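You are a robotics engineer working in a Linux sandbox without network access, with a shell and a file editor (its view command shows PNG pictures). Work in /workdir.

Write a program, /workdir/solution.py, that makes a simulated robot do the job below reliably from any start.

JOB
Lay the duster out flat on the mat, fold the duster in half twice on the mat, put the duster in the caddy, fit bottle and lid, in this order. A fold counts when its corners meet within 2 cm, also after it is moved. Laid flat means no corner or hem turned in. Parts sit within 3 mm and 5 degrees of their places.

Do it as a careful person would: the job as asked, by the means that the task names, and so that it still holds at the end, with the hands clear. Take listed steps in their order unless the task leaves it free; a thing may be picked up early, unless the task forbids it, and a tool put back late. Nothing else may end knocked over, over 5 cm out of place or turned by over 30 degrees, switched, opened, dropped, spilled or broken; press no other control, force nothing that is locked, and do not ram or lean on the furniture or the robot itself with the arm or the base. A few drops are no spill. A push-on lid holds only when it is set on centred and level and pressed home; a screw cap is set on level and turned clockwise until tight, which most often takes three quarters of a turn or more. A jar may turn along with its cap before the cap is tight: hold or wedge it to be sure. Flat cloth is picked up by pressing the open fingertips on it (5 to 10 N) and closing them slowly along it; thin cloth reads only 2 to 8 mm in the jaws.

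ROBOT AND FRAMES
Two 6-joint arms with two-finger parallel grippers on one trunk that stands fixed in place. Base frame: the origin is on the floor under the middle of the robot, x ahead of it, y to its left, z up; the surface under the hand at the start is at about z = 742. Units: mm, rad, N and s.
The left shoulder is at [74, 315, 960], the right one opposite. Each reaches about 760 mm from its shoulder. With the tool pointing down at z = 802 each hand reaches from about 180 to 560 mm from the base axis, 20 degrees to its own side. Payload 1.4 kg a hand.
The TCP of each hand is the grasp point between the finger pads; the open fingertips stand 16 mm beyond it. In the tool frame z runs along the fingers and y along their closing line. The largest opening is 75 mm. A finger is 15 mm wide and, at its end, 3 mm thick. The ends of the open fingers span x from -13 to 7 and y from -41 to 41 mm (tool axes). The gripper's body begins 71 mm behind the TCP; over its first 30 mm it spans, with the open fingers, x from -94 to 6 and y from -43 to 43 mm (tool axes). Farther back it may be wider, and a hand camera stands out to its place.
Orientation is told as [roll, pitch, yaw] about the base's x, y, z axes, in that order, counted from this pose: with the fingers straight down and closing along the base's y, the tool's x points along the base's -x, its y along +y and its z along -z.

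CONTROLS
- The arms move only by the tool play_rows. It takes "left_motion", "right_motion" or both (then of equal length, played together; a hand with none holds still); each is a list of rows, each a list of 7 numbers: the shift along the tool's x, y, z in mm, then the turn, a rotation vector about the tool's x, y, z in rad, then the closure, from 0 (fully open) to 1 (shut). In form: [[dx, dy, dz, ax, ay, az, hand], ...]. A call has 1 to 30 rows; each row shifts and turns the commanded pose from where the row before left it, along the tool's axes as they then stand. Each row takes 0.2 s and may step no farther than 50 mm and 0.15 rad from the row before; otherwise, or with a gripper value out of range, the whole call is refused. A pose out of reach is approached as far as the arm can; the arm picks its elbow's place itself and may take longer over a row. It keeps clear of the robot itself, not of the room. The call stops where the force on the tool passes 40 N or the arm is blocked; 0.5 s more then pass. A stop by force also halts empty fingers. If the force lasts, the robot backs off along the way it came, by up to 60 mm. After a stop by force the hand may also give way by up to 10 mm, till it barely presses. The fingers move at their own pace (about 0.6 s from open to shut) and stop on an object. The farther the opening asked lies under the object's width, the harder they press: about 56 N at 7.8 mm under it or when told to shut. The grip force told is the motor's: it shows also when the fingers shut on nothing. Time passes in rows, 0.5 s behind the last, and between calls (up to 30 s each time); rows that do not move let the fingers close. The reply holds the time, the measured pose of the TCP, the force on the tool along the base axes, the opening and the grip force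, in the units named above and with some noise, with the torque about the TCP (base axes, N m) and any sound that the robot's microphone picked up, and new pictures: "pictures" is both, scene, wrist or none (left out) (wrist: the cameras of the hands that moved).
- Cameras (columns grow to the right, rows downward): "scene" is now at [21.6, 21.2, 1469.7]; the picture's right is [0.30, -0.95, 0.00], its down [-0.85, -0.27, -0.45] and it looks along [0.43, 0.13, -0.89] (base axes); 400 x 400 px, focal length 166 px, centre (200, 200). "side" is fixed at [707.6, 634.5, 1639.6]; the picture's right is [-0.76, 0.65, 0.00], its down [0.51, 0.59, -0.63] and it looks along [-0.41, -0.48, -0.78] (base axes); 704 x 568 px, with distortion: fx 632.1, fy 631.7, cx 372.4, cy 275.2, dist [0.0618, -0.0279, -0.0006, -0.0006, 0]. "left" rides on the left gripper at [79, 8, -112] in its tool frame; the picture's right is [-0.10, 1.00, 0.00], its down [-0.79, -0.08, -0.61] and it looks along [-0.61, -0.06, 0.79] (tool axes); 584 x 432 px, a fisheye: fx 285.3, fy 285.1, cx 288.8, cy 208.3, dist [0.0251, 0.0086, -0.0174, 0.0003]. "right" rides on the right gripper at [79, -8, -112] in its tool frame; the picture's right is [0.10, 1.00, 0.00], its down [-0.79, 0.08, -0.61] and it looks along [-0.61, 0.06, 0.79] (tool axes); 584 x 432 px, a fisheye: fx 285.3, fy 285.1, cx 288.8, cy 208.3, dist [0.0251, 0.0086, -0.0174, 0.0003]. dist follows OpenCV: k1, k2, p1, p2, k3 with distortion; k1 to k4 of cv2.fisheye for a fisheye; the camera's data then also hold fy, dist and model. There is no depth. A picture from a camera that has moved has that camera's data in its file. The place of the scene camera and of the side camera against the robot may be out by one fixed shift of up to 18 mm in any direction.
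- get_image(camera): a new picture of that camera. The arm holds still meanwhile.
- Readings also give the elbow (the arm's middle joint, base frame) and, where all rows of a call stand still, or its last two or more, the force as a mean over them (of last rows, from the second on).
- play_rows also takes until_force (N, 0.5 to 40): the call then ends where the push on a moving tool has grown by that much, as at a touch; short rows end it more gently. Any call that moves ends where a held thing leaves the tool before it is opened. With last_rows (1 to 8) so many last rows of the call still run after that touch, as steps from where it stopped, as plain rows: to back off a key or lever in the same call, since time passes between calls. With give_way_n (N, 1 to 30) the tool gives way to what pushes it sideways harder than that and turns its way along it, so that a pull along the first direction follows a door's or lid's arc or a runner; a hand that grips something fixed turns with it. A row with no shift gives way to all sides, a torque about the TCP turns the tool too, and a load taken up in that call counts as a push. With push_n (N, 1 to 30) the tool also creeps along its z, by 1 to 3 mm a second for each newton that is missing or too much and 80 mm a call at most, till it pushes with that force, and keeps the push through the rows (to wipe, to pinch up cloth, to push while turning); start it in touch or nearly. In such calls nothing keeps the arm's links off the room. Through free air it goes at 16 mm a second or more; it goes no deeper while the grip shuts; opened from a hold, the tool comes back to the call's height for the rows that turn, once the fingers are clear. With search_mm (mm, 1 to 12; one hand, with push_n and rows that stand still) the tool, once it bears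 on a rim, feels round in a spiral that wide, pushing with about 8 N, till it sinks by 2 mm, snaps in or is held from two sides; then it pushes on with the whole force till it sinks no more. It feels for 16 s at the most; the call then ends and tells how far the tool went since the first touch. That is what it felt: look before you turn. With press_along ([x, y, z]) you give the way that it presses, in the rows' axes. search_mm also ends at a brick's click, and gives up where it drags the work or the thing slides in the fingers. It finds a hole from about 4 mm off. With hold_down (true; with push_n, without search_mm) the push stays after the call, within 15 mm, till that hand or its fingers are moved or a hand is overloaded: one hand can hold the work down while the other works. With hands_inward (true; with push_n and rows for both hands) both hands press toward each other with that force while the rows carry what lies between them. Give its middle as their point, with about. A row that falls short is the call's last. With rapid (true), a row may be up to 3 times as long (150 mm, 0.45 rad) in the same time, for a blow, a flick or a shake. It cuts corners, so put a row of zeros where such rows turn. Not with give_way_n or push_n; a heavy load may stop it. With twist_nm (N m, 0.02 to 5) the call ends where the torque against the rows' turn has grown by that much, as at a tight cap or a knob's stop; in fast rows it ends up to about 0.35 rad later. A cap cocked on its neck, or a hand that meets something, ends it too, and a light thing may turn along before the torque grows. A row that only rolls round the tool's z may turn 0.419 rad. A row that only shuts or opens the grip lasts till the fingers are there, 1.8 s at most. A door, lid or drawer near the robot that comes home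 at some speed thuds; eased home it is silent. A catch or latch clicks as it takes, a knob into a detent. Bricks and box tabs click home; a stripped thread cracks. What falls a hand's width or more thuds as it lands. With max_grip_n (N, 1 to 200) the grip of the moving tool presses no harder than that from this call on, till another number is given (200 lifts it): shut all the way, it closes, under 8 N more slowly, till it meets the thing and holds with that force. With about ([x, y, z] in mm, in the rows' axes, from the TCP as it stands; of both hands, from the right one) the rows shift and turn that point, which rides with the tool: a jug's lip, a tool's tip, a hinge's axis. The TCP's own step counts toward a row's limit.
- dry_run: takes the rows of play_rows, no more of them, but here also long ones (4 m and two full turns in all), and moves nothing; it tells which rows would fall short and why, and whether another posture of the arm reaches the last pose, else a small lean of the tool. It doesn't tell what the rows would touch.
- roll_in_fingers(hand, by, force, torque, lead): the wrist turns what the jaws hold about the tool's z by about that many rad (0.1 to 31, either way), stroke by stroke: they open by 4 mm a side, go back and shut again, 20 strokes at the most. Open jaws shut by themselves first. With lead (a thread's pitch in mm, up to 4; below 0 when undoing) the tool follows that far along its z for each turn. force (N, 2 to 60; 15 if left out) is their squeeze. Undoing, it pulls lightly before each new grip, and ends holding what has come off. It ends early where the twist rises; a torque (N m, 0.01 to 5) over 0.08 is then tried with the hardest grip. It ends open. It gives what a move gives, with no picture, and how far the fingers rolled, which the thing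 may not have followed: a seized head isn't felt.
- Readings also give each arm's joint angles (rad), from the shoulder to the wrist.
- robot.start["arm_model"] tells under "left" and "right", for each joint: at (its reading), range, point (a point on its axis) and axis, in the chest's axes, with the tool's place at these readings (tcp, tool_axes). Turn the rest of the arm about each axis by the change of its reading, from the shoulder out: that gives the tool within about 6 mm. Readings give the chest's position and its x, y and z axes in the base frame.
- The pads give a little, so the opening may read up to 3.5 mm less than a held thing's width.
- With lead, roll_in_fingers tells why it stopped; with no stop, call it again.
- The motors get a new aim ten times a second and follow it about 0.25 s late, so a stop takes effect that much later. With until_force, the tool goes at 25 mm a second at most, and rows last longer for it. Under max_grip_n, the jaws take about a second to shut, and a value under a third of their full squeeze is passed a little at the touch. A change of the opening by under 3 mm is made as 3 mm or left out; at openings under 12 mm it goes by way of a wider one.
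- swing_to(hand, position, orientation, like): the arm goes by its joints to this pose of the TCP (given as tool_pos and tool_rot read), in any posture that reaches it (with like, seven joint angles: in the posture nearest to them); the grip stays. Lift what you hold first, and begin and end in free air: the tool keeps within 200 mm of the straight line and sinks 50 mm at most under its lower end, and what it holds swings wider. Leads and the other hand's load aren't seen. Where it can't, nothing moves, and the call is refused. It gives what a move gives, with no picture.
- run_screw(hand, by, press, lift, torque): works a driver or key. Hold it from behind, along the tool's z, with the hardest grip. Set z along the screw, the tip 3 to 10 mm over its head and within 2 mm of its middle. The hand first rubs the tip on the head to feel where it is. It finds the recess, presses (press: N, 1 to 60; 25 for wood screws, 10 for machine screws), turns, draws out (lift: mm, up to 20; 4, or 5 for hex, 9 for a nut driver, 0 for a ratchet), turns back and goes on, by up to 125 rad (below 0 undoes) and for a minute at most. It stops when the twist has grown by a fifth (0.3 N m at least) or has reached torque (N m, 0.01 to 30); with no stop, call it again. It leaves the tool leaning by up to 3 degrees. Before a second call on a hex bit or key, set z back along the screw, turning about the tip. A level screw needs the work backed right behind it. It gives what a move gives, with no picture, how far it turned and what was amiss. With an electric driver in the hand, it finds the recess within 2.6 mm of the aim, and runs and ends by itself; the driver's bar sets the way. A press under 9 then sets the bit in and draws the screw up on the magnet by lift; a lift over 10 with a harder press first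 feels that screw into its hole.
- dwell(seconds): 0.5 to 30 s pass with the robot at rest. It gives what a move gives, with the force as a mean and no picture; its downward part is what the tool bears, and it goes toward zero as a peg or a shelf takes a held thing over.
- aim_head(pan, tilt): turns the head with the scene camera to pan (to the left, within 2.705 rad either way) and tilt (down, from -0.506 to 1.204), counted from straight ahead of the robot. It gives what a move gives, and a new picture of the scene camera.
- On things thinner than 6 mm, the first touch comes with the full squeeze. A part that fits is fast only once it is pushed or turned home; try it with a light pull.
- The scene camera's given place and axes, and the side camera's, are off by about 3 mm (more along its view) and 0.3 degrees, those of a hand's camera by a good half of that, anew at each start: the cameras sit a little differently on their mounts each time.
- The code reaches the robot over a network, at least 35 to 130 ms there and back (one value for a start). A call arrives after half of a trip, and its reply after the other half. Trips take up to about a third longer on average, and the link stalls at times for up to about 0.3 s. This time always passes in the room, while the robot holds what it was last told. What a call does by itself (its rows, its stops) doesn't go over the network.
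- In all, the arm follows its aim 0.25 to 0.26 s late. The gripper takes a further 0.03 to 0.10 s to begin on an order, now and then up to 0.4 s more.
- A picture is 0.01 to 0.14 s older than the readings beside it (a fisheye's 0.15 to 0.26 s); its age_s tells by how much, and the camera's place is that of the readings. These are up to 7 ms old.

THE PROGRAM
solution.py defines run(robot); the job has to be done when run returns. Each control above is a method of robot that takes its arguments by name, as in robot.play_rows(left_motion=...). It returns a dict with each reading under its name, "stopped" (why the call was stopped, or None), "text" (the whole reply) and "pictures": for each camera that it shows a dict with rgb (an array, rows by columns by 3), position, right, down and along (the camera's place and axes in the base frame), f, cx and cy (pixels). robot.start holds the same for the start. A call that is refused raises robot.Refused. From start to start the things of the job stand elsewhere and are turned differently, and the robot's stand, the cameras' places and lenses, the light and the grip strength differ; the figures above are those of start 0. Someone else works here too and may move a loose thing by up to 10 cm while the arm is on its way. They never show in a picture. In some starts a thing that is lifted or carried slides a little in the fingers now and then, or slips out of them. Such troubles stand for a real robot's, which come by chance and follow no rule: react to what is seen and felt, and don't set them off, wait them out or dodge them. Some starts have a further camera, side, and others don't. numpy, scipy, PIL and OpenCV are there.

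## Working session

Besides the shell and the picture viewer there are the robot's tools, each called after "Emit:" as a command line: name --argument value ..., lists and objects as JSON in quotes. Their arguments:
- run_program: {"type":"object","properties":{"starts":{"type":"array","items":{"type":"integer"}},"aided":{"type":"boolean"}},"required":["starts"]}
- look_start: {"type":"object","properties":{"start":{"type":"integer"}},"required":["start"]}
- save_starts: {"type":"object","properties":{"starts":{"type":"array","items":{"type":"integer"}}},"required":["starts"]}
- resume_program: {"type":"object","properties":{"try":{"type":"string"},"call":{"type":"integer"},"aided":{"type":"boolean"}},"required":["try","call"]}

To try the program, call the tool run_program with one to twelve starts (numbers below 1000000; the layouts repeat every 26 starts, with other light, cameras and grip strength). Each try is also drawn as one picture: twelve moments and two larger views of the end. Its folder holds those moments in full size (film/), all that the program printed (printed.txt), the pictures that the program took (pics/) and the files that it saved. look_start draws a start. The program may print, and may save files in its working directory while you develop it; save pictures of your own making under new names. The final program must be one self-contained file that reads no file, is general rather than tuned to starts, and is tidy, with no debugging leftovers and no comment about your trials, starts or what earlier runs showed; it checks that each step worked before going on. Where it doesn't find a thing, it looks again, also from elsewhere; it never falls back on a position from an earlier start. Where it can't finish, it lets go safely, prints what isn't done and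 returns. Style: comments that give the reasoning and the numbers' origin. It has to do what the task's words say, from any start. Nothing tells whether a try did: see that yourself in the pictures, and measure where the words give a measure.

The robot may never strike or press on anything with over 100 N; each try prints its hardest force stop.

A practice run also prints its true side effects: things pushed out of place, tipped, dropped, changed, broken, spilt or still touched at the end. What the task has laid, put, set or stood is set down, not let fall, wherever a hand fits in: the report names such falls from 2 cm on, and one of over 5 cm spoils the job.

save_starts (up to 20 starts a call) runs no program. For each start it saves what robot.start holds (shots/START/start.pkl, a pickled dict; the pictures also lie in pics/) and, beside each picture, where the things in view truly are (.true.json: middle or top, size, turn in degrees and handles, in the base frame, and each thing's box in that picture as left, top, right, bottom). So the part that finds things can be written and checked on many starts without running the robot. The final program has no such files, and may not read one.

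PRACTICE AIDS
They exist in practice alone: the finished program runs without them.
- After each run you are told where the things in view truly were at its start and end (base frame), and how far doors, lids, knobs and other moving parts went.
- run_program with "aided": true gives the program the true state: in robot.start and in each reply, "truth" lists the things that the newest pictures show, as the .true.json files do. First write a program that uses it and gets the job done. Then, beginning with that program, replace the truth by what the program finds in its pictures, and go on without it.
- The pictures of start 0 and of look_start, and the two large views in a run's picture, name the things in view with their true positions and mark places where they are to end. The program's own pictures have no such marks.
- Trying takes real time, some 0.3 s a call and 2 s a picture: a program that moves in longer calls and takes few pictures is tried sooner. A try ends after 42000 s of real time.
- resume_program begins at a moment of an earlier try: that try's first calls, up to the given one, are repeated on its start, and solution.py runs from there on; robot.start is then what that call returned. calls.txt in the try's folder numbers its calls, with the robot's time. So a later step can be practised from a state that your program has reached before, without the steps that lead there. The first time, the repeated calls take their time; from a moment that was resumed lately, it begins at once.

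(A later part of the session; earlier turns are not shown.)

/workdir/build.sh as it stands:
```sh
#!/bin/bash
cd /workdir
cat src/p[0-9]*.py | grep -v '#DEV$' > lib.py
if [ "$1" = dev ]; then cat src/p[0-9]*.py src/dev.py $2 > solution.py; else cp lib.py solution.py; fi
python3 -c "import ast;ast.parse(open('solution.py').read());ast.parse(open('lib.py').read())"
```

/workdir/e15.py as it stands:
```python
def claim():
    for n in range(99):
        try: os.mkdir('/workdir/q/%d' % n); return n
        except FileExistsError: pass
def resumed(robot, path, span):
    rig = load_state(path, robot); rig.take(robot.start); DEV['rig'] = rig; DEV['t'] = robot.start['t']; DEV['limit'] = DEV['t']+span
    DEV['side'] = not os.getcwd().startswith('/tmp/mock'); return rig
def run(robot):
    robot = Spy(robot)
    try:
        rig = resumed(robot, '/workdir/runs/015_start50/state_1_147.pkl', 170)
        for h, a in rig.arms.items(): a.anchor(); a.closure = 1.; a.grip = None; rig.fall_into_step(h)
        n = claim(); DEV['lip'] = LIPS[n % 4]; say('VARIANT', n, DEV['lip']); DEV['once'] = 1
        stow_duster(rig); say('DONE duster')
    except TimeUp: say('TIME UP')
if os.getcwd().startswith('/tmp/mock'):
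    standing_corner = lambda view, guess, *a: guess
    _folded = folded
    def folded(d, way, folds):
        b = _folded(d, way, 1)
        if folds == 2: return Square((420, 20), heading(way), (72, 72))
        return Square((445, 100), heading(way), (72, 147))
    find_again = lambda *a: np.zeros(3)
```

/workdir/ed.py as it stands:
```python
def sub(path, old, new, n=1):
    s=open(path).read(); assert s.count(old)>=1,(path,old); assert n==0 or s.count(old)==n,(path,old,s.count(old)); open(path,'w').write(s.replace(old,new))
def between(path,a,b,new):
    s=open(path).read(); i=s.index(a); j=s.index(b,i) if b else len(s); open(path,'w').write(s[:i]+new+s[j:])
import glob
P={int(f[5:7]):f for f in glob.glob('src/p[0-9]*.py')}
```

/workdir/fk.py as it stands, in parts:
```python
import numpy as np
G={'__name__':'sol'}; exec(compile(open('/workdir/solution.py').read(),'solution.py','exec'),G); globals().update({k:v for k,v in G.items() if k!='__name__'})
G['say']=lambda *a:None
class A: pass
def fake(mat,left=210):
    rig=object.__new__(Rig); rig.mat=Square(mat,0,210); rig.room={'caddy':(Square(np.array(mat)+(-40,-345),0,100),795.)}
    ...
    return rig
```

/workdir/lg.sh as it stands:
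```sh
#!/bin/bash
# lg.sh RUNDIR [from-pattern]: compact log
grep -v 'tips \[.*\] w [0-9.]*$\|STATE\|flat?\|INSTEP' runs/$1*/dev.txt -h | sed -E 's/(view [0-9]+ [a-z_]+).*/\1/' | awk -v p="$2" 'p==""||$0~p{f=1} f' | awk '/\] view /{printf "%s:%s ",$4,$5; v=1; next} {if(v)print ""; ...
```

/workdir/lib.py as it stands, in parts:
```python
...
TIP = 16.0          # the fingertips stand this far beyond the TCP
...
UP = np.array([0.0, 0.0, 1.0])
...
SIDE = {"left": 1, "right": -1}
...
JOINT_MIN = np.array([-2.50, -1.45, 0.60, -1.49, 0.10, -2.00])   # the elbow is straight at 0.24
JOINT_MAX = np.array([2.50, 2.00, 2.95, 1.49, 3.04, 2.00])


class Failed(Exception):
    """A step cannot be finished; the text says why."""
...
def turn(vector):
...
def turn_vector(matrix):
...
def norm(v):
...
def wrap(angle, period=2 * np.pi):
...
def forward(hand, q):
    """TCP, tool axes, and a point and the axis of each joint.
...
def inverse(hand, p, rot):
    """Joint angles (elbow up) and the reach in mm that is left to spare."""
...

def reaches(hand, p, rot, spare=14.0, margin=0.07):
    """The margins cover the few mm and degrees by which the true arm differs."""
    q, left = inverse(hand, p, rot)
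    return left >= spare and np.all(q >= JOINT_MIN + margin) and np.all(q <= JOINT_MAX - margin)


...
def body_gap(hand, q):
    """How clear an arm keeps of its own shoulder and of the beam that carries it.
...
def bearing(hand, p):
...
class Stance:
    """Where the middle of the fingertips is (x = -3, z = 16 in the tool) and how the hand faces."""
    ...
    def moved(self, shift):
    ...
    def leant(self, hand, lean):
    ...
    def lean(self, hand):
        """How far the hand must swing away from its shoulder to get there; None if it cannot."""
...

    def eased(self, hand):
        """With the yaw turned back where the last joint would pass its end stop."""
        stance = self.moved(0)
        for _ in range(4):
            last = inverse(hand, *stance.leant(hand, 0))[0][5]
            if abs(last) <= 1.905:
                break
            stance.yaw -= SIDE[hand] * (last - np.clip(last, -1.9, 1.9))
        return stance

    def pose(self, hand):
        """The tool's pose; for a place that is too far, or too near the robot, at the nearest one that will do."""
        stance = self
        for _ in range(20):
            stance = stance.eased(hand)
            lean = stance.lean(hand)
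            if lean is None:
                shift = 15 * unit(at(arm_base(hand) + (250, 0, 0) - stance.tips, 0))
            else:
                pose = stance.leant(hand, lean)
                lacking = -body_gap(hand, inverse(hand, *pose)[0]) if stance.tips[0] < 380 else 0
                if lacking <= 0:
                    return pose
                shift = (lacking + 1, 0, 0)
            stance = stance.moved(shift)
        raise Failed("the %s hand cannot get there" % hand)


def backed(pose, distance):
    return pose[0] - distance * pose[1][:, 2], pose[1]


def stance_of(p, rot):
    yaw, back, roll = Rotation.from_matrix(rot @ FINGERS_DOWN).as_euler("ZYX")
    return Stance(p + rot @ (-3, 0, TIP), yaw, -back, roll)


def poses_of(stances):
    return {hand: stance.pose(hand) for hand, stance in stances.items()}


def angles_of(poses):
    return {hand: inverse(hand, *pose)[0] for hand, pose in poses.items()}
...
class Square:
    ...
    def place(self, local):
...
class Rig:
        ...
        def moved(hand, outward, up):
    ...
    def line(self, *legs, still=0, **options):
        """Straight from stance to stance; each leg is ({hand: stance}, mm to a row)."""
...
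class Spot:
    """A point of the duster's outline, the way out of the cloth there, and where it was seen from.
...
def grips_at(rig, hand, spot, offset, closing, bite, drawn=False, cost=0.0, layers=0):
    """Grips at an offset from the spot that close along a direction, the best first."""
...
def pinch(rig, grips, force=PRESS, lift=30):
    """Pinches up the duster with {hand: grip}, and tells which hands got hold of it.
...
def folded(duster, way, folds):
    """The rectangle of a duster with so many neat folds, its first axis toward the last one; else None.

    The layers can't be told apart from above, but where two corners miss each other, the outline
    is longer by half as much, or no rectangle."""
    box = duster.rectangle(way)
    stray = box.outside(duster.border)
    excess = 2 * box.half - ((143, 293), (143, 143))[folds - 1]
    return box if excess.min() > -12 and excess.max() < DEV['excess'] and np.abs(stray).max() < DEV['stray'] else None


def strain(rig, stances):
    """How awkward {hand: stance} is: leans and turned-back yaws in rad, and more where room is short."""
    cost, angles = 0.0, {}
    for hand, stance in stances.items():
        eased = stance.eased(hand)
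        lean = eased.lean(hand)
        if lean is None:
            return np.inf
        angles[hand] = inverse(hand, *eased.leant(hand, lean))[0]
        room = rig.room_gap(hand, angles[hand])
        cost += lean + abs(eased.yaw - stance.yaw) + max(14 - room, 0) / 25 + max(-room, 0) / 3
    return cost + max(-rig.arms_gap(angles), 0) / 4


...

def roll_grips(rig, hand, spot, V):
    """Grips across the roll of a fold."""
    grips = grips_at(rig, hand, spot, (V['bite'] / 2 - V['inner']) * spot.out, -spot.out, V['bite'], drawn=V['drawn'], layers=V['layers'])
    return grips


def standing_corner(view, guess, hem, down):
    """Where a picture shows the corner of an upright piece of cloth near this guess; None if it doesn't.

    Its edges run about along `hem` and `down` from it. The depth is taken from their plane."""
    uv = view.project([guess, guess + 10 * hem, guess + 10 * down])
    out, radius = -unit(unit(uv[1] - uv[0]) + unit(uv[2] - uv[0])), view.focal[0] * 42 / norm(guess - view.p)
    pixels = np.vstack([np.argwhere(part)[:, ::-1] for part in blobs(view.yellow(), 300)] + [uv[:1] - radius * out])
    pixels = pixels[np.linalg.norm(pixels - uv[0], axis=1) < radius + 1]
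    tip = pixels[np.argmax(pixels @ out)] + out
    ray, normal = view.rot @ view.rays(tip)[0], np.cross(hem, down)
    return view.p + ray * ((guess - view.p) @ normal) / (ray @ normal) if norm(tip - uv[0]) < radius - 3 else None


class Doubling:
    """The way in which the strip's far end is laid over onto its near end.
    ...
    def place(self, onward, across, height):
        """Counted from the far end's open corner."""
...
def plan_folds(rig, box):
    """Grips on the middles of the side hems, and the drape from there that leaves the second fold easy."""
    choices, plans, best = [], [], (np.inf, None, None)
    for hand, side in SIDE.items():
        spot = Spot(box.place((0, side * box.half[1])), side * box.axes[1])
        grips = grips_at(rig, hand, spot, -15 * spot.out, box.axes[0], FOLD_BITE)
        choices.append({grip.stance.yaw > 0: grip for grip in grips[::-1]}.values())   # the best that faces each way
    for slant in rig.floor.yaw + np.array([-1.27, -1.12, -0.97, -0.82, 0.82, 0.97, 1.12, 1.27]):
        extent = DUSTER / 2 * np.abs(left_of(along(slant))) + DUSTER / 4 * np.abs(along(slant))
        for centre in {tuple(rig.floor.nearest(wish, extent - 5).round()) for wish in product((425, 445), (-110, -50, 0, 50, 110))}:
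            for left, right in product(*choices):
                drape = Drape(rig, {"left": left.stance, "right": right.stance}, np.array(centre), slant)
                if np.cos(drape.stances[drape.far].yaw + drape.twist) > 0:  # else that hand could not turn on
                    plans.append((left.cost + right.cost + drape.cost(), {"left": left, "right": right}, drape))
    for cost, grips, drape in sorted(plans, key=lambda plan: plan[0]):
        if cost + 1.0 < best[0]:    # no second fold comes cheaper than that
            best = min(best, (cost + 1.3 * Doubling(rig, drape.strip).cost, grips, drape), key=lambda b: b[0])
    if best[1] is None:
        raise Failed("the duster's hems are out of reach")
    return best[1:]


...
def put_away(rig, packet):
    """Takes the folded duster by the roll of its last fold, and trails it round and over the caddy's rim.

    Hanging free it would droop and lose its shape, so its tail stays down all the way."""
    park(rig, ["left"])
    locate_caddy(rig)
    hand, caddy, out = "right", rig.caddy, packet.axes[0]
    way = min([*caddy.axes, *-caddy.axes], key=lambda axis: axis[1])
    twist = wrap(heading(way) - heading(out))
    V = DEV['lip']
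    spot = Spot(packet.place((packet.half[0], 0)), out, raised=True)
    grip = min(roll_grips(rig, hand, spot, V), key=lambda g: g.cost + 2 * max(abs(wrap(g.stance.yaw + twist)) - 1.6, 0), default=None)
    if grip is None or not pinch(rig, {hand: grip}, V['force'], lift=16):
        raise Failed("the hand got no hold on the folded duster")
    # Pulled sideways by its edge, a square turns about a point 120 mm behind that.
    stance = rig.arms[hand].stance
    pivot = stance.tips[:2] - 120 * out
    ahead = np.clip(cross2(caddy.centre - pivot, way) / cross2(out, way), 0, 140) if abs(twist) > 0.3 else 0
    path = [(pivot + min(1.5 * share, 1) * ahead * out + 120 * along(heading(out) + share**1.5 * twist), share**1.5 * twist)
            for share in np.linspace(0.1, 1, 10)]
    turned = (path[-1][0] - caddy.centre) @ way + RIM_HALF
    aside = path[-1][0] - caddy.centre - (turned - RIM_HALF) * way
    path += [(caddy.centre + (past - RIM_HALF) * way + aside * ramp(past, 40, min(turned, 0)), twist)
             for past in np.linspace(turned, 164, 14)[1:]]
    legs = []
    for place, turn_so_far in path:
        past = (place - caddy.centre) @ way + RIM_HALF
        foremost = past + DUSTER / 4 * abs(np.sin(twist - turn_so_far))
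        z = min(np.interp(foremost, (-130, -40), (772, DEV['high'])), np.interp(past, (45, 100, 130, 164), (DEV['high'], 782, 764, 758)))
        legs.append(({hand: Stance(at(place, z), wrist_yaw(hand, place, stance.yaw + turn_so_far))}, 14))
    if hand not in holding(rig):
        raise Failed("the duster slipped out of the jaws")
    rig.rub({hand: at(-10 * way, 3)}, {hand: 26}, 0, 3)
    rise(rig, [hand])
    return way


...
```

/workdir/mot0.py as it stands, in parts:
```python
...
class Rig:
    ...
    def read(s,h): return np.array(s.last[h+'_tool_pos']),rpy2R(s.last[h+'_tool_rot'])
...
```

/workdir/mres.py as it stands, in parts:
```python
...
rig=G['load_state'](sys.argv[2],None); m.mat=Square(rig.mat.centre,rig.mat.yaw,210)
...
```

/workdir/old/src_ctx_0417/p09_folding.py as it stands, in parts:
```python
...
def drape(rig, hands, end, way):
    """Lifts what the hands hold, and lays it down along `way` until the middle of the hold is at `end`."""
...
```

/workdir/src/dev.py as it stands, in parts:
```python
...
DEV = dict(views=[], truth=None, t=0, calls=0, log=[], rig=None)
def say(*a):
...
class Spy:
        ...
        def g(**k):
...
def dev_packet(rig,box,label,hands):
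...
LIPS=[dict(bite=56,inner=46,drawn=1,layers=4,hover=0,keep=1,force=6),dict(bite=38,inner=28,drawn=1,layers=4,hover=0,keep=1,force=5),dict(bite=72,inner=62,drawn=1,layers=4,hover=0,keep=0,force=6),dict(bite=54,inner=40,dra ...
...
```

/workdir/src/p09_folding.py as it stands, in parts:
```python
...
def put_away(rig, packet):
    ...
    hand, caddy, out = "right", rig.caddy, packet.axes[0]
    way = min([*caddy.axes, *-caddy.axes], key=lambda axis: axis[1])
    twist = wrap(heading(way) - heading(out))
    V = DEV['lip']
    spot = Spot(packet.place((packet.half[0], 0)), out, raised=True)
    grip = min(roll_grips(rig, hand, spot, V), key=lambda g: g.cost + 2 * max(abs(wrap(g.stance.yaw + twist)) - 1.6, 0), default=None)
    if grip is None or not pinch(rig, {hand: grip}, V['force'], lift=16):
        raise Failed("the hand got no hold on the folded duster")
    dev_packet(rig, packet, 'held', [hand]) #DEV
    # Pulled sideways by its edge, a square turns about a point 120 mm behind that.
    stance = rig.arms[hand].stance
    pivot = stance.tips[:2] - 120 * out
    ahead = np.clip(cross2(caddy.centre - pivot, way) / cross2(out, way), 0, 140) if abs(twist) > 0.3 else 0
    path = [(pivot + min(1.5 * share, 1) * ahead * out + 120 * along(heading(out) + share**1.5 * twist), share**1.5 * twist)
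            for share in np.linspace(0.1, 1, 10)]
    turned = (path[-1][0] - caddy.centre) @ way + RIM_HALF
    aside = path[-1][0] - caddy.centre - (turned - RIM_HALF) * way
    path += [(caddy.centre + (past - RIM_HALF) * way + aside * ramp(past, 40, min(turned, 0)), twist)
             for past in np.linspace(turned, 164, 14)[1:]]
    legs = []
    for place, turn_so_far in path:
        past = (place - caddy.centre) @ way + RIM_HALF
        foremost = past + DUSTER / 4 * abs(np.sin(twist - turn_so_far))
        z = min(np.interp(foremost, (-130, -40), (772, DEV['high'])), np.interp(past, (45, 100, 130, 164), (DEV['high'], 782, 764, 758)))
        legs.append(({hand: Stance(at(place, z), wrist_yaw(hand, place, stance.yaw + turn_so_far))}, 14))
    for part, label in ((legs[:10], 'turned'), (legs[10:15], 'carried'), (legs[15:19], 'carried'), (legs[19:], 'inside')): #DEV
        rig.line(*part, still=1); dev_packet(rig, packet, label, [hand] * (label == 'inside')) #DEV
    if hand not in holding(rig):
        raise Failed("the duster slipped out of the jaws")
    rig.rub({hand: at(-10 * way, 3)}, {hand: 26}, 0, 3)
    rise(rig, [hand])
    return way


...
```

```bash
cd /workdir && cat > t52.py <<'E'
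from ed import *
f=P[9]
sub(f,'''        if cost + 1.0 < best[0]:    # no second fold comes cheaper than that
            best = min(best, (cost + 1.3 * Doubling(rig, drape.strip).cost, grips, drape), key=lambda b: b[0])''','''        layout = *drape.centre, drape.slant
        if cost + 1.8 < best[0] and layout not in tried:    # no second fold comes cheaper than that
            tried.add(layout)
            best = min(best, (cost + Doubling(rig, drape.strip).cost, grips, drape), key=lambda b: b[0])''')
sub(f,"choices, plans, best = [], [], (np.inf, None, None)","choices, plans, tried, best = [], [], set(), (np.inf, None, None)")
sub(f,"np.array([-1.27, -1.12, -0.97, -0.82, 0.82, 0.97, 1.12, 1.27])","np.array([-1.4, -1.27, -1.1, -0.9, 0.9, 1.1, 1.27, 1.4])")
between(f,'def roll_grips','def standing_corner','')
between(f,"    V = DEV['lip']\n","    dev_packet(rig, packet, 'held'",'''    # One finger stands on the mat before the roll and is drawn to the other, so that it gathers every layer.
    spot = Spot(packet.place((packet.half[0], 0)), out, raised=True)
    grip = min(grips_at(rig, hand, spot, -18 * out, -out, 56, drawn=True, layers=4), default=None,
               key=lambda g: g.cost + 2 * max(abs(wrap(g.stance.yaw + twist)) - 1.6, 0))
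    if grip is None or not pinch(rig, {hand: grip}, lift=16):
        raise Failed("the hand got no hold on the folded duster")
''')
sub(f,"np.linspace(turned, 164, 14)","np.linspace(turned, 148, 14)")
sub(f,"(772, DEV['high'])), np.interp(past, (45, 100, 130, 164), (DEV['high'], 782, 764, 758)))","(772, 832)), np.interp(past, (45, 95, 122, 148), (832, 786, 766, 758)))")
sub(f,'''    for part, label in ((legs[:10], 'turned'), (legs[10:15], 'carried'), (legs[15:19], 'carried'), (legs[19:], 'inside')): #DEV
        rig.line(*part, still=1); dev_packet(rig, packet, label, [hand] * (label == 'inside')) #DEV
''','''    rig.line(*legs, still=1)
    dev_packet(rig, packet, 'inside', [hand]) #DEV
''')
sub(f,"excess.max() < DEV['excess'] and np.abs(stray).max() < DEV['stray']","excess.max() < 20 and np.abs(stray).max() < 20")
s=open('src/dev.py').read(); open('src/dev.py','w').write(s[:s.index('LIPS=[')])
sub('e15.py',"n = claim(); DEV['lip'] = LIPS[n % 4]; say('VARIANT', n, DEV['lip']); DEV['once'] = 1","DEV['once'] = 1")
E
python3 t52.py && ./build.sh dev e15.py && python3 t44.py | cut -c1-200; cat mres.py | head -20
```

```text
(380, -50) 10.5s left c [425.   0.] slant -1.40 run 240 cost 1.13 | dbl 2.65 (0.75, 0.15, 0.4) astride 1.34 aside 30 level -0.17 askew 0.42 roll -0.23 gap 10 watch 0.00
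(380, 100) 6.8s left c [437.   0.] slant -1.40 run 160 cost 1.74 | dbl 2.28 (0.9, 0, 0.55) astride 1.52 aside 30 level -0.18 askew 0.38 roll -0.30 gap 4 watch 0.00
(380, 150) 4.4s left c [437.  33.] slant -1.40 run 160 cost 2.25 | dbl 2.23 (0.9, 0, 0.55) astride 1.51 aside 30 level -0.18 askew 0.35 roll -0.36 gap 3 watch 0.00
(430, 0) 5.2s right c [445. -50.] slant 1.27 run 240 cost 1.00 | dbl 1.94 (0.75, 0.15, 0.7) astride 1.23 aside 30 level -0.12 askew 0.51 roll 0.51 gap 12 watch 0.00
(430, 150) 2.5s left c [445.  49.] slant -1.27 run 160 cost 1.53 | dbl 1.94 (0.75, 0.15, 0.7) astride 1.22 aside 30 level -0.12 askew 0.51 roll -0.51 gap 13 watch 0.00
(480, 0) 7.5s left c [445.  50.] slant -1.27 run 240 cost 1.00 | dbl 1.90 (0.75, 0.15, 0.7) astride 1.19 aside 30 level -0.12 askew 0.51 roll -0.51 gap 16 watch 0.00
(480, 50) 5.6s left c [445.  50.] slant -1.27 run 240 cost 1.00 | dbl 1.90 (0.75, 0.15, 0.7) astride 1.19 aside 30 level -0.12 askew 0.51 roll -0.51 gap 16 watch 0.00
(480, 100) 3.9s left c [445. 110.] slant -1.27 run 240 cost 1.29 | dbl 1.90 (0.6, 0.3, 0.7) astride 1.16 aside 31 level -0.07 askew 0.54 roll -0.65 gap 15 watch 0.06
(480, 150) 3.2s left c [445. 110.] slant -1.27 run 200 cost 1.52 | dbl 1.90 (0.6, 0.3, 0.7) astride 1.16 aside 31 level -0.07 askew 0.54 roll -0.65 gap 15 watch 0.06
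(530, 100) 1.1s left c [478. 110.] slant -1.27 run 240 cost 1.48 | dbl 1.59 (0.9, 0, 0.7) astride 1.35 aside 36 level -0.07 askew 0.67 roll -0.78 gap 18 watch 0.18
(530, 150) 0.8s left c [478.  50.] slant -1.27 run 160 cost 1.76 | dbl 1.73 (0.9, 0, 0.7) astride 1.36 aside 30 level -0.14 askew 0.59 roll -0.62 gap 15 watch 0.08
"""mock resume: python3 mres.py START statefile x y yaw"""
import sys,os,numpy as np,mock
from mock import *
n=int(sys.argv[1]); d='/tmp/mock_res'; os.system(f'rm -rf {d}; mkdir {d}'); m=Mock(n); os.chdir(d)
G={'__name__':'sol'}; exec(compile(open('/workdir/solution.py').read(),'/workdir/solution.py','exec'),G)
rig=G['load_state'](sys.argv[2],None); m.mat=Square(rig.mat.centre,rig.mat.yaw,210)
for h,a in rig.arms.items(): m.pose[h]=a.sent
m.k=4; b=Square([float(x) for x in sys.argv[3:5]],float(sys.argv[5]),(int(sys.argv[6]) if len(sys.argv)>6 else 72,147)); m.poly=b.corners(); m.own=np.c_[m.poly[[0,3,3,0]],[744]*4]; m.start.update(m.reply(pictures=m.start['pictures']))
L=G['load_state']
def load(p,r):
    rig=L(p,r)
    for a in rig.arms.values(): a.calibration=G['Calibration'](a.hand); a.calibration.mean[:]=0; a.calibration.cov*=1e-6
    return rig
G['load_state']=load; G['find_caddy']=lambda *a:G['Square'](m.T['caddyT']['top'],0,96.3)
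G['run'](m); os.system(r"grep -v 'view\|tips' dev.txt | cut -c1-220")
```

```bash
cd /workdir && timeout 500 python3 mres.py 24 /workdir/runs/015_start50/state_1_147.pkl 450 50 0 147 2>&1 | tail -22
```

```text
    ~~~~~~~~^^^
  File "/workdir/solution.py", line 2938, in run
    stow_duster(rig); say('DONE duster')
    ~~~~~~~~~~~^^^^^
  File "/workdir/solution.py", line 2398, in stow_duster
    packet = fold_twice(rig, duster)
  File "/workdir/solution.py", line 2318, in fold_twice
    doubling.perform()
    ~~~~~~~~~~~~~~~~^^
  File "/workdir/solution.py", line 2253, in perform
    if not any(self.first in holding(rig) and self.take_hems(deeper) for deeper in (0, 5)):
           ~~~^^^^^^^^^^^^^^^^^^^^^^^^^^^^^^^^^^^^^^^^^^^^^^^^^^^^^^^^^^^^^^^^^^^^^^^^^^^^
  File "/workdir/solution.py", line 2253, in <genexpr>
    if not any(self.first in holding(rig) and self.take_hems(deeper) for deeper in (0, 5)):
                                              ~~~~~~~~~~~~~~^^^^^^^^
  File "/workdir/solution.py", line 2233, in take_hems
    dev_at(self, 'astride', [self.second], np.array(self.hold), 'err', (arm.tips() - stance.tips).round().tolist(), 'cost', float(cost), 'level', float(arm.pose()[1][:, 2] @ hem), 'askew', float(np.arccos(abs(arm.pose()[1][:, 1] @ np.cross(hem, down))))) #DEV
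    ~~~~~~^^^^^^^^^^^^^^^^^^^^^^^^^^^^^^^^^^^^^^^^^^^^^^^^^^^^^^^^^^^^^^^^^^^^^^^^^^^^^^^^^^^^^^^^^^^^^^^^^^^^^^^^^^^^^^^^^^^^^^^^^^^^^^^^^^^^^^^^^^^^^^^^^^^^^^^^^^^^^^^^^^^^^^^^^^^^^^^^^^^^^^^^^^^^^^^^^^^^^^^^^^^^^^^^^^^^^^^^^^^^^^^^^^^^^^^^^^^^^^^^^^^^
  File "/workdir/solution.py", line 2920, in dev_at
    say('AT',label,'moving',ids[:2].tolist(),loc(own(rig)[ids[:2]]),'static',loc(own(rig)[ids[2:]]),'A',loc(a.tips()[None]),'B',loc(b.tips()[None]),'w',a.width,b.width,*[loc(m[None]) if np.shape(m)==(3,) else m for m in more])
                                                                                                                                                                              ~^^^^^^
TypeError: list indices must be integers or slices, not NoneType
```

```bash
cd /workdir && sed -i "s/loc(m\[None\]) if np.shape(m)==(3,) else m/loc(m[None]) if isinstance(m,np.ndarray) and m.shape==(3,) else m/" src/dev.py && ./build.sh dev e15.py && timeout 500 python3 mres.py 24 /workdir/runs/015_start50/state_1_147.pkl 450 50 0 147 2>&1 | tail -14
```

```text
[15 21s] lifted [4.6, 4.6]
[15 21s] drape [445.  50.] twist -1.27 way [-29.8  95.5] run 240 width 262.36 cost 0.97
[27 41s] FOLD size [289.7 292.2] at [450.1  50.4] yaw 1.57 stray -69.24 2.69 spread 0.88 gaps [294.   0. 294.   0. 294. 294.] top 814.00 open 0.19
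[27 41s] STATE 1_27
[27 41s] doubling left cost 1.77 lean (0.75, 0.15, 0.7) origin [606.8  75. ] way [-95.5 -29.8]
[28 45s] AT before moving [1, 2] [[254, 207, 2], [254, 207, 2]] static [[342, -74, 2], [342, -74, 2]] A [[24, 68, 25]] B [[41, -43, 66]] w 4.60 48.00
[33 53s] AT lifted moving [1, 2] [[254, 207, 2], [254, 207, 2]] static [[342, -74, 2], [342, -74, 2]] A [[98, 49, 106]] B [[41, -43, 66]] w 4.60 48.00 [[10, 4, 20]]
[39 63s] AT astride moving [1, 2] [[254, 207, 2], [254, 207, 2]] static [[342, -74, 2], [342, -74, 2]] A [[98, 49, 106]] B [[32, 28, 40]] w 4.60 48.00 [37.  8.] err [5.0, 1.0, 14.0] cost 1.15 level -0.08 askew 0.54
[40 65s] AT shut moving [1, 2] [[254, 207, 2], [254, 207, 2]] static [[342, -74, 2], [342, -74, 2]] A [[98, 49, 106]] B [[32, 28, 40]] w 4.60 4.60
[42 70s] AT top moving [1, 2] [[254, 207, 2], [254, 207, 2]] static [[342, -74, 2], [342, -74, 2]] A [[157, 125, 123]] B [[159, 35, 130]] w 4.60 4.60 0 [[294, 0, 0]]
[46 78s] AT laid moving [1, 2] [[254, 207, 2], [254, 207, 2]] static [[342, -74, 2], [342, -74, 2]] A [[284, 132, 12]] B [[291, 32, 10]] w 4.60 4.60
[47 79s] FAILED the left hand cannot get there
[47 79s] TIME UP
while handling the duster: the left hand cannot get there
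```

```bash
cd /workdir && cat > t53.py <<'E'
from ed import *
f=P[1]
between(f,'    def pose(self, hand):\n        """The tool\'s pose; for a place','def backed','''    def pose(self, hand):
        """The tool's pose; for a place that is too far, or too near the robot, at the nearest one that will do."""
        stance = self.eased(hand)
        for _ in range(20):
            pose = stance.leant(hand, 0)
            if inverse(hand, *pose)[1] < SPARE:
                pose = stance.leant(hand, stance.lean(hand) or 0)
            if not reaches(hand, *pose):
                pose = within_range(hand, *pose)
            lacking = -body_gap(hand, inverse(hand, *pose)[0]) if stance.tips[0] < 380 else 0
            if lacking <= 0:
                break
            stance = stance.moved((lacking + 1, 0, 0))
        return pose


def within_range(hand, p, rot):
    """The nearest pose that the joints allow. The fingertips' place goes first: 1 mm of it counts as 3 degrees."""
    low, high = np.maximum(JOINT_MIN + MARGIN, (-3, -3, 0.72, -3, -3, -3)), JOINT_MAX - MARGIN    # that elbow leaves SPARE
    q, tips = np.clip(inverse(hand, p, rot)[0], low, high), p + rot @ (-3, 0, TIP)
    for _ in range(8):
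        place, tool, points, axes = forward(hand, q)
        place = place + tool @ (-3, 0, TIP)
        error, slope = np.r_[tips - place, 20 * turn_vector(rot @ tool.T)], np.vstack([np.cross(axes, place - points).T, 20 * axes.T])
        step = lsq_linear(slope, error, (np.maximum(low - q, -0.25), np.minimum(high - q, 0.25)), method="bvls").x
        q = q + step
        if norm(step) < 0.003:
            break
    return forward(hand, q)[:2]


''')
sub(f,"def reaches(hand, p, rot, spare=14.0, margin=0.07):\n    \"\"\"The margins cover the few mm and degrees by which the true arm differs.\"\"\"\n","def reaches(hand, p, rot, spare=SPARE, margin=MARGIN):\n")
sub(f,"JOINT_MAX = np.array([2.50, 2.00, 2.95, 1.49, 3.04, 2.00])\n","JOINT_MAX = np.array([2.50, 2.00, 2.95, 1.49, 3.04, 2.00])\nSPARE, MARGIN = 14.0, 0.07      # of reach and of each joint's range, as the true arm differs by some mm and degrees\n")
E
python3 t53.py && ./build.sh dev e15.py && cat > t54.py <<'E'
from fk import *
import time
rng=np.random.default_rng(0); n=0; t=time.time(); out=[]
for i in range(1500):
    s=Stance((rng.uniform(250,680),rng.uniform(-200,400),rng.uniform(745,1000)),0,rng.uniform(-.3,.9),rng.uniform(-.7,.7)); s.yaw=bearing('left',s.tips)+rng.uniform(-1.9,1.9)
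    p,rot=s.pose('left'); q,sp=inverse('left',p,rot); r=stance_of(p,rot)
    out.append((norm(r.tips-s.tips),norm(turn_vector(rot@s.leant('left',0)[1].T)),sp,max((JOINT_MIN-q).max(),(q-JOINT_MAX).max()),body_gap('left',q),*s.tips,s.pitch,s.roll,*q))
o=np.array(out); np.set_printoptions(suppress=True,precision=2,linewidth=200); print(time.time()-t,np.percentile(o[:,:5],[0,50,90,99,100],axis=0)); print(o[np.argsort(-o[:,0])[:6]]); print(o[np.argsort(-o[:,1])[:6]])
E
python3 t54.py;  timeout 500 python3 mres.py 24 /workdir/runs/015_start50/state_1_147.pkl 450 50 0 147 2>&1 | tail -9
```

```text
3.8055412769317627 [[  0.     0.    14.    -1.17   0.03]
 [  0.     0.03  53.93  -0.12 111.93]
 [  0.05   0.85 241.16  -0.07 151.23]
 [ 53.54   1.6  364.42  -0.07 173.22]
 [ 92.73   2.   387.57  -0.07 177.97]]
[[  92.73    0.    325.93   -0.32    0.93  251.61  110.12  840.11    0.76   -0.23    0.59   -0.05    2.63   -0.22    1.64    0.31]
 [  88.17    0.    135.74   -0.83    1.    254.98 -143.75  783.12    0.88    0.23    1.18    0.78    1.72   -0.06    2.21    0.43]
 [  84.88    0.72   14.34   -0.11    0.06  256.32 -142.38  885.59    0.89    0.46    1.26    1.08    0.71    1.38    2.59    1.75]
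 [  74.48    0.78  132.18   -0.36    1.    255.2    89.81  791.59    0.87    0.56    1.02    0.78    1.7     1.07    2.5     1.64]
 [  73.59    0.    342.06   -0.26    1.    258.63  190.76  757.32    0.39   -0.35    0.32    0.2     2.69   -0.27    1.63    0.8 ]
 [  70.71    0.    100.16   -0.41    0.68  254.86   46.39  802.38    0.41    0.48    0.96    0.76    1.51    1.08    2.16    1.13]]
[[  23.58    2.     14.78   -0.12  101.3   676.04 -182.65  981.63   -0.25   -0.56    0.69    1.14    0.72   -0.05    1.49   -1.09]
 [   0.      1.74  118.93   -0.07  102.76  648.79  380.76  748.75    0.74    0.67    0.08    1.14    1.63   -0.55    2.54    1.93]
 [  20.02    1.73   14.78   -0.12   68.1   675.21 -188.63  846.33    0.05    0.5     0.62    1.4     0.72   -0.21    1.56    1.82]
 [   0.      1.69  290.85   -0.07   64.87  494.18  190.45  766.15    0.57   -0.59    0.04    0.85    2.48   -1.19    0.86   -1.93]
 [   0.      1.69   43.53   -0.07  132.84  635.29   -3.67  987.32    0.77    0.66    0.69    0.85    1.07    0.34    2.57    1.93]
 [   0.      1.69  193.88   -0.07  119.65  553.07  141.4   769.97    0.76   -0.63    0.04    0.99    2.03   -0.84    0.5    -1.93]]
[42 70s] AT top moving [1, 2] [[254, 207, 2], [254, 207, 2]] static [[342, -74, 2], [342, -74, 2]] A [[157, 125, 123]] B [[159, 35, 130]] w 4.60 4.60 0 [[294, 0, 0]]
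[46 78s] AT laid moving [1, 2] [[254, 207, 2], [254, 207, 2]] static [[342, -74, 2], [342, -74, 2]] A [[284, 132, 12]] B [[291, 32, 10]] w 4.60 4.60
[58 100s] FOLD size [292.7 292.6] at [449.8  50. ] yaw 0.00 stray -0.91 0.82 spread 0.99 gaps [294.   0. 294.   0. 294. 294.] top 814.00 open 0.19
[58 100s] STATE 2_58
[67 116s] PINCH right Spot [488.7  41.4 744. ] q 0.00 angle 0.00 own 0 232.13 bite 56 draw 28.00 cost 0.32 yaw 107 pitch 0.40 shift [0. 0. 0.] err [-17.9 -23.1 -36.1] F [0. 0. 0.]
[69 120s] lifted [4.6]
[77 138s] FAILED the duster was not found
[77 138s] TIME UP
while handling the duster: the duster was not found
```

```bash
cd /workdir && cat > t55.py <<'E'
from ed import *
f=P[1]
between(f,'    def eased(self, hand):','    def pose(self, hand)','''    def eased(self, hand):
        """Turned back about the fingers where the last joint would pass its end stop."""
        stance = self
        for _ in range(3):
            p, rot = stance.leant(hand, 0)
            last = inverse(hand, p, rot)[0][5]
            if abs(last) <= 1.905:
                break
            rot = rot @ turn(SIDE[hand] * (last - np.clip(last, -1.9, 1.9)) * UP)
            stance = stance_of(self.tips - rot @ (-3, 0, TIP), rot)
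        return stance

''')
sub(P[9],"abs(eased.yaw - stance.yaw)","abs(wrap(eased.yaw - stance.yaw))")
E
python3 t55.py && ./build.sh dev e15.py && python3 t54.py; python3 t44.py | cut -c1-200; grep -n "eased" src/*.py | cut -c1-160
```

```text
2.9950594902038574 [[  0.     0.    14.    -1.17   0.03]
 [  0.     0.03  53.25  -0.12 111.78]
 [  0.06   0.85 240.66  -0.07 151.49]
 [ 48.41   1.51 363.72  -0.07 173.25]
 [ 92.73   2.   387.57  -0.07 177.98]]
[[  92.73    0.    325.93   -0.32    0.93  251.61  110.12  840.11    0.76   -0.23    0.59   -0.05    2.63   -0.22    1.64    0.31]
 [  88.17    0.    135.74   -0.83    1.    254.98 -143.75  783.12    0.88    0.23    1.18    0.78    1.72   -0.06    2.21    0.43]
 [  73.59    0.    342.06   -0.26    1.    258.63  190.76  757.32    0.39   -0.35    0.32    0.2     2.69   -0.27    1.63    0.8 ]
 [  70.71    0.    100.16   -0.41    0.68  254.86   46.39  802.38    0.41    0.48    0.96    0.76    1.51    1.08    2.16    1.13]
 [  70.46    0.    255.31   -0.63    1.    254.28   19.03  765.05    0.48   -0.32    0.75    0.42    2.32   -0.17    1.54    0.49]
 [  70.19    0.    340.24   -0.26    0.85  270.82  246.18  836.09    0.7    -0.12    0.35   -0.2     2.69    0.04    1.95    0.62]]
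[[  23.58    2.     14.78   -0.12  101.3   676.04 -182.65  981.63   -0.25   -0.56    0.69    1.14    0.72   -0.05    1.49   -1.09]
 [  20.02    1.73   14.78   -0.12   68.1   675.21 -188.63  846.33    0.05    0.5     0.62    1.4     0.72   -0.21    1.56    1.82]
 [   0.      1.67  258.94   -0.07   90.98  442.4    -0.73  801.44    0.54   -0.68    0.54    0.63    2.34   -0.73    1.02   -1.93]
 [   9.01    1.66   14.78   -0.12   74.73  647.56 -176.69  829.08    0.55    0.66    0.74    1.35    0.72   -0.04    2.02    1.37]
 [   0.      1.63   14.38   -0.11  104.64  659.38 -123.    943.45   -0.27   -0.41    0.62    1.11    0.71    0.15    1.46   -0.73]
 [   0.      1.63  293.81   -0.07   69.33  494.18  190.45  766.15    0.57   -0.59    0.09    0.77    2.49   -1.07    0.98   -1.93]]
(380, -50) 10.7s right c [437.   0.] slant 1.40 run 180 cost 1.62 | dbl 2.28 (0.9, 0, 0.55) astride 1.52 aside 30 level -0.18 askew 0.38 roll 0.30 gap 4 watch 0.00
(380, 100) 7.1s left c [437.   0.] slant -1.40 run 160 cost 1.74 | dbl 2.28 (0.9, 0, 0.55) astride 1.52 aside 30 level -0.18 askew 0.38 roll -0.30 gap 4 watch 0.00
(380, 150) 4.8s left c [437.  33.] slant -1.40 run 160 cost 2.25 | dbl 2.29 (0.9, 0, 0.55) astride 1.55 aside 30 level -0.18 askew 0.38 roll -0.34 gap 3 watch 0.00
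(430, 0) 6.2s left c [425.  -0.] slant -1.40 run 240 cost 1.12 | dbl 2.00 (0.75, 0.15, 0.4) astride 0.94 aside 30 level -0.05 askew 0.43 roll -0.29 gap 18 watch 0.00
(430, 150) 2.1s left c [445.  50.] slant -1.27 run 160 cost 1.53 | dbl 2.21 (0.75, 0.15, 0.7) astride 1.28 aside 30 level -0.22 askew 0.42 roll -0.50 gap 9 watch 0.00
(480, 0) 5.3s right c [445. -50.] slant 1.27 run 240 cost 1.00 | dbl 1.86 (0.75, 0.15, 0.7) astride 1.17 aside 30 level -0.10 askew 0.50 roll 0.53 gap 15 watch 0.00
(480, 50) 4.1s left c [445.  50.] slant -1.27 run 240 cost 1.00 | dbl 1.86 (0.75, 0.15, 0.7) astride 1.17 aside 30 level -0.10 askew 0.50 roll -0.53 gap 15 watch 0.00
(480, 100) 2.6s left c [445. 110.] slant -1.27 run 240 cost 1.29 | dbl 1.85 (0.6, 0.3, 0.7) astride 1.14 aside 33 level -0.05 askew 0.55 roll -0.69 gap 17 watch 0.06
(480, 150) 2.4s left c [445. 110.] slant -1.27 run 200 cost 1.52 | dbl 1.85 (0.6, 0.3, 0.7) astride 1.14 aside 33 level -0.05 askew 0.55 roll -0.69 gap 17 watch 0.06
(530, 100) 0.8s left c [478. 110.] slant -1.27 run 240 cost 1.48 | dbl 1.57 (0.9, 0, 0.7) astride 1.35 aside 37 level -0.06 askew 0.68 roll -0.80 gap 18 watch 0.18
(530, 150) 0.6s left c [478.  50.] slant -1.27 run 160 cost 1.76 | dbl 1.66 (0.9, 0, 0.7) astride 1.32 aside 32 level -0.12 askew 0.58 roll -0.65 gap 16 watch 0.08
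src/p01_geometry.py:215:    def eased(self, hand):
src/p01_geometry.py:229:        stance = self.eased(hand)
src/p09_folding.py:35:        return {hand: Stance(s.tips, s.yaw, self.stances[hand].pitch, self.stances[hand].roll).swung(-swing * self.way).eased(hand)
src/p09_folding.py:94:        eased = stance.eased(hand)
src/p09_folding.py:95:        lean = eased.lean(hand)
src/p09_folding.py:98:        angles[hand] = inverse(hand, *eased.leant(hand, lean))[0]
src/p09_folding.py:100:        cost += lean + abs(wrap(eased.yaw - stance.yaw)) + max(14 - room, 0) / 25 + max(-room, 0) / 3
src/p09_folding.py:178:            stance = Stance(corner + 30 * hem + self.DEEP * down, heading(self.diagonal) + back * off, pitch, back * self.TILT).eased(sel
src/p10_parts_work.py:338:            say('eased', self.hold.part(arm.pose())[0] - mouth, arm.force) #DEV
```

Emit:
resume_program --try "015_start50" --call 126 --aided true

```text
start 50: the program ran to its end; ended at 356 s after 46 calls; force stops 0; side effects: lc duster is still touched; picture: runs/035_start50/film.png
truly, at the start (base frame, mm): duster middle [447.0, 56.0, 769.0], its own corners [[445.0, 64.0, 746.0], [468.0, -24.0, 743.0], [445.0, 114.0, 778.0], [463.0, 168.0, 743.0]], 19% lying open; mat top [480.0, 50.0, 742.0], turned -90.0 degrees; caddy top [440.0, -295.0, 744.0], turned -90.0 degrees; polish bottle middle [493.0, 309.0, 792.0], turned 132.0 degrees; caddy lid middle [482.0, 474.0, 760.0], turned 161.0 degrees; caddy middle [464.0, -295.0, 767.0], turned -90.0 degrees
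truly, at the end (base frame, mm): duster middle [362.0, 77.0, 753.0], its own corners [[332.0, 1.0, 766.0], [333.0, -7.0, 743.0], [336.0, -12.0, 747.0], [299.0, 10.0, 758.0]], 24% lying open; mat top [480.0, 50.0, 742.0], turned -90.0 degrees; caddy top [440.0, -295.0, 744.0], turned -90.0 degrees; polish bottle middle [493.0, 309.0, 792.0], turned 132.0 degrees; caddy lid middle [482.0, 474.0, 760.0], turned 161.0 degrees; caddy middle [464.0, -295.0, 767.0], turned -90.0 degrees
while handling the duster: left hand out of reach, approached as far as the arm can
```

```bash
cd /workdir; ./lg.sh 035 | cut -c1-300
```

```text
0:look_at 1:look_at 
[5 274s] ROUND 0 spread 1.00 true 1.00 top 748.00 gaps [296.  297.  297.  296.  420.  418.6] unseen 0 [1.0, 1.0, 1.0, 0.78]
[5 274s] plan 2.93 [('left', array([467.39302532, 151.10755836, 742.        ]), 1.45, -0.0), ('right', array([ 470.36792277, -112.70332648,  742.        ]), 1.58, -0.0)]
2:pinch 3:pinch 
[12 289s] PINCH left Spot [467.2 166.1 744. ] q 0.00 angle 0.00 own 3 147.26 bite 44.00 draw 0.00 cost 0.33 yaw 83 pitch -0.00 shift [-0.  0.  0.] err [-2.7 -1.4  3.4] F [-0.5  0.2  7.6]
[12 289s] PINCH right Spot [ 470.5 -127.7  744. ] q 0.00 angle 0.00 own 2 147.91 bite 44.00 draw 0.00 cost 0.00 yaw 90 pitch -0.00 shift [ 0. -1.  0.] err [ 0.5 -3.1  0.9] F [-3.  -2.1  8.1]
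[14 293s] lifted [2.1, 2.4]
[14 293s] drape [445. 110.] twist -1.28 way [-29.8  95.5] run 240 width 264.83 cost 0.89
4:draped_side 5:laid 
[20 306s]   tips left [556.2 196.8 754.4] w 2.10
6:laid 
[21 306s]   tips right [306.  119.6 754.3] w 2.40
7:look_at 8:fold_twice 
[26 317s] FOLD size [150.2 299.2] at [450.  102.1] yaw 1.85 stray -15.97 7.16 spread 0.50 gaps [298.5   7.1 296.1   3.2 297.  297.5] top 768.00 open 0.51
[26 317s] doubling left cost 1.51 lean (0.6, 0.15, 0.7) origin [614.6  71.9] way [-96. -28.]
[27 320s] AT before moving [0, 3] [[1, 4, 2], [2, 5, 5]] static [[298, -1, 5], [300, 5, 1]] A [[18, 137, 15]] B [[46, -52, 74]] w 2.10 47.90
9:take_hems 10:lifted_side 
[33 328s] AT lifted moving [0, 3] [[9, -2, 19], [18, -7, 23]] static [[296, 0, 5], [297, 6, 1]] A [[96, 56, 102]] B [[43, -50, 76]] w 2.10 47.90 [[7, 2, 17]]
11:near 
[39 338s]   tips right [567.1  90.  769.1] w 47.90
[39 338s] AT astride moving [0, 3] [[6, 2, 17], [11, 4, 22]] static [[296, 0, 5], [297, 6, 1]] A [[96, 55, 103]] B [[41, 31, 27]] w 2.10 47.90 [40.1 20.9] err [-1.0, -0.0, -1.0] cost 1.14 level -0.02 askew 0.60
[40 340s] AT shut moving [0, 3] [[11, -2, 18], [21, -5, 18]] static [[294, -2, 4], [297, 4, 1]] A [[95, 55, 103]] B [[40, 30, 27]] w 2.10 2.40
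12:perform 13:top_side 
[43 346s] AT top moving [0, 3] [[162, 23, 126], [179, 25, 133]] static [[291, -2, 4], [293, 3, 1]] A [[128, 139, 130]] B [[180, 67, 119]] w 2.10 2.40 1 [[292, -1, 2]]
[46 356s] SHORT ["row 1 (row 1: the arm would meet the robot's body; short by 27.0 mm and 0.105 rad)"] gap -22.31 [[0.517, 0.206, 2.705, -0.456, 1.106, -1.647], [1.128, 0.652, 2.157, -0.2, 1.955, -0.93]]
[46 356s] FAILED left hand out of reach, approached as far as the arm can
[46 356s] TIME UP
```

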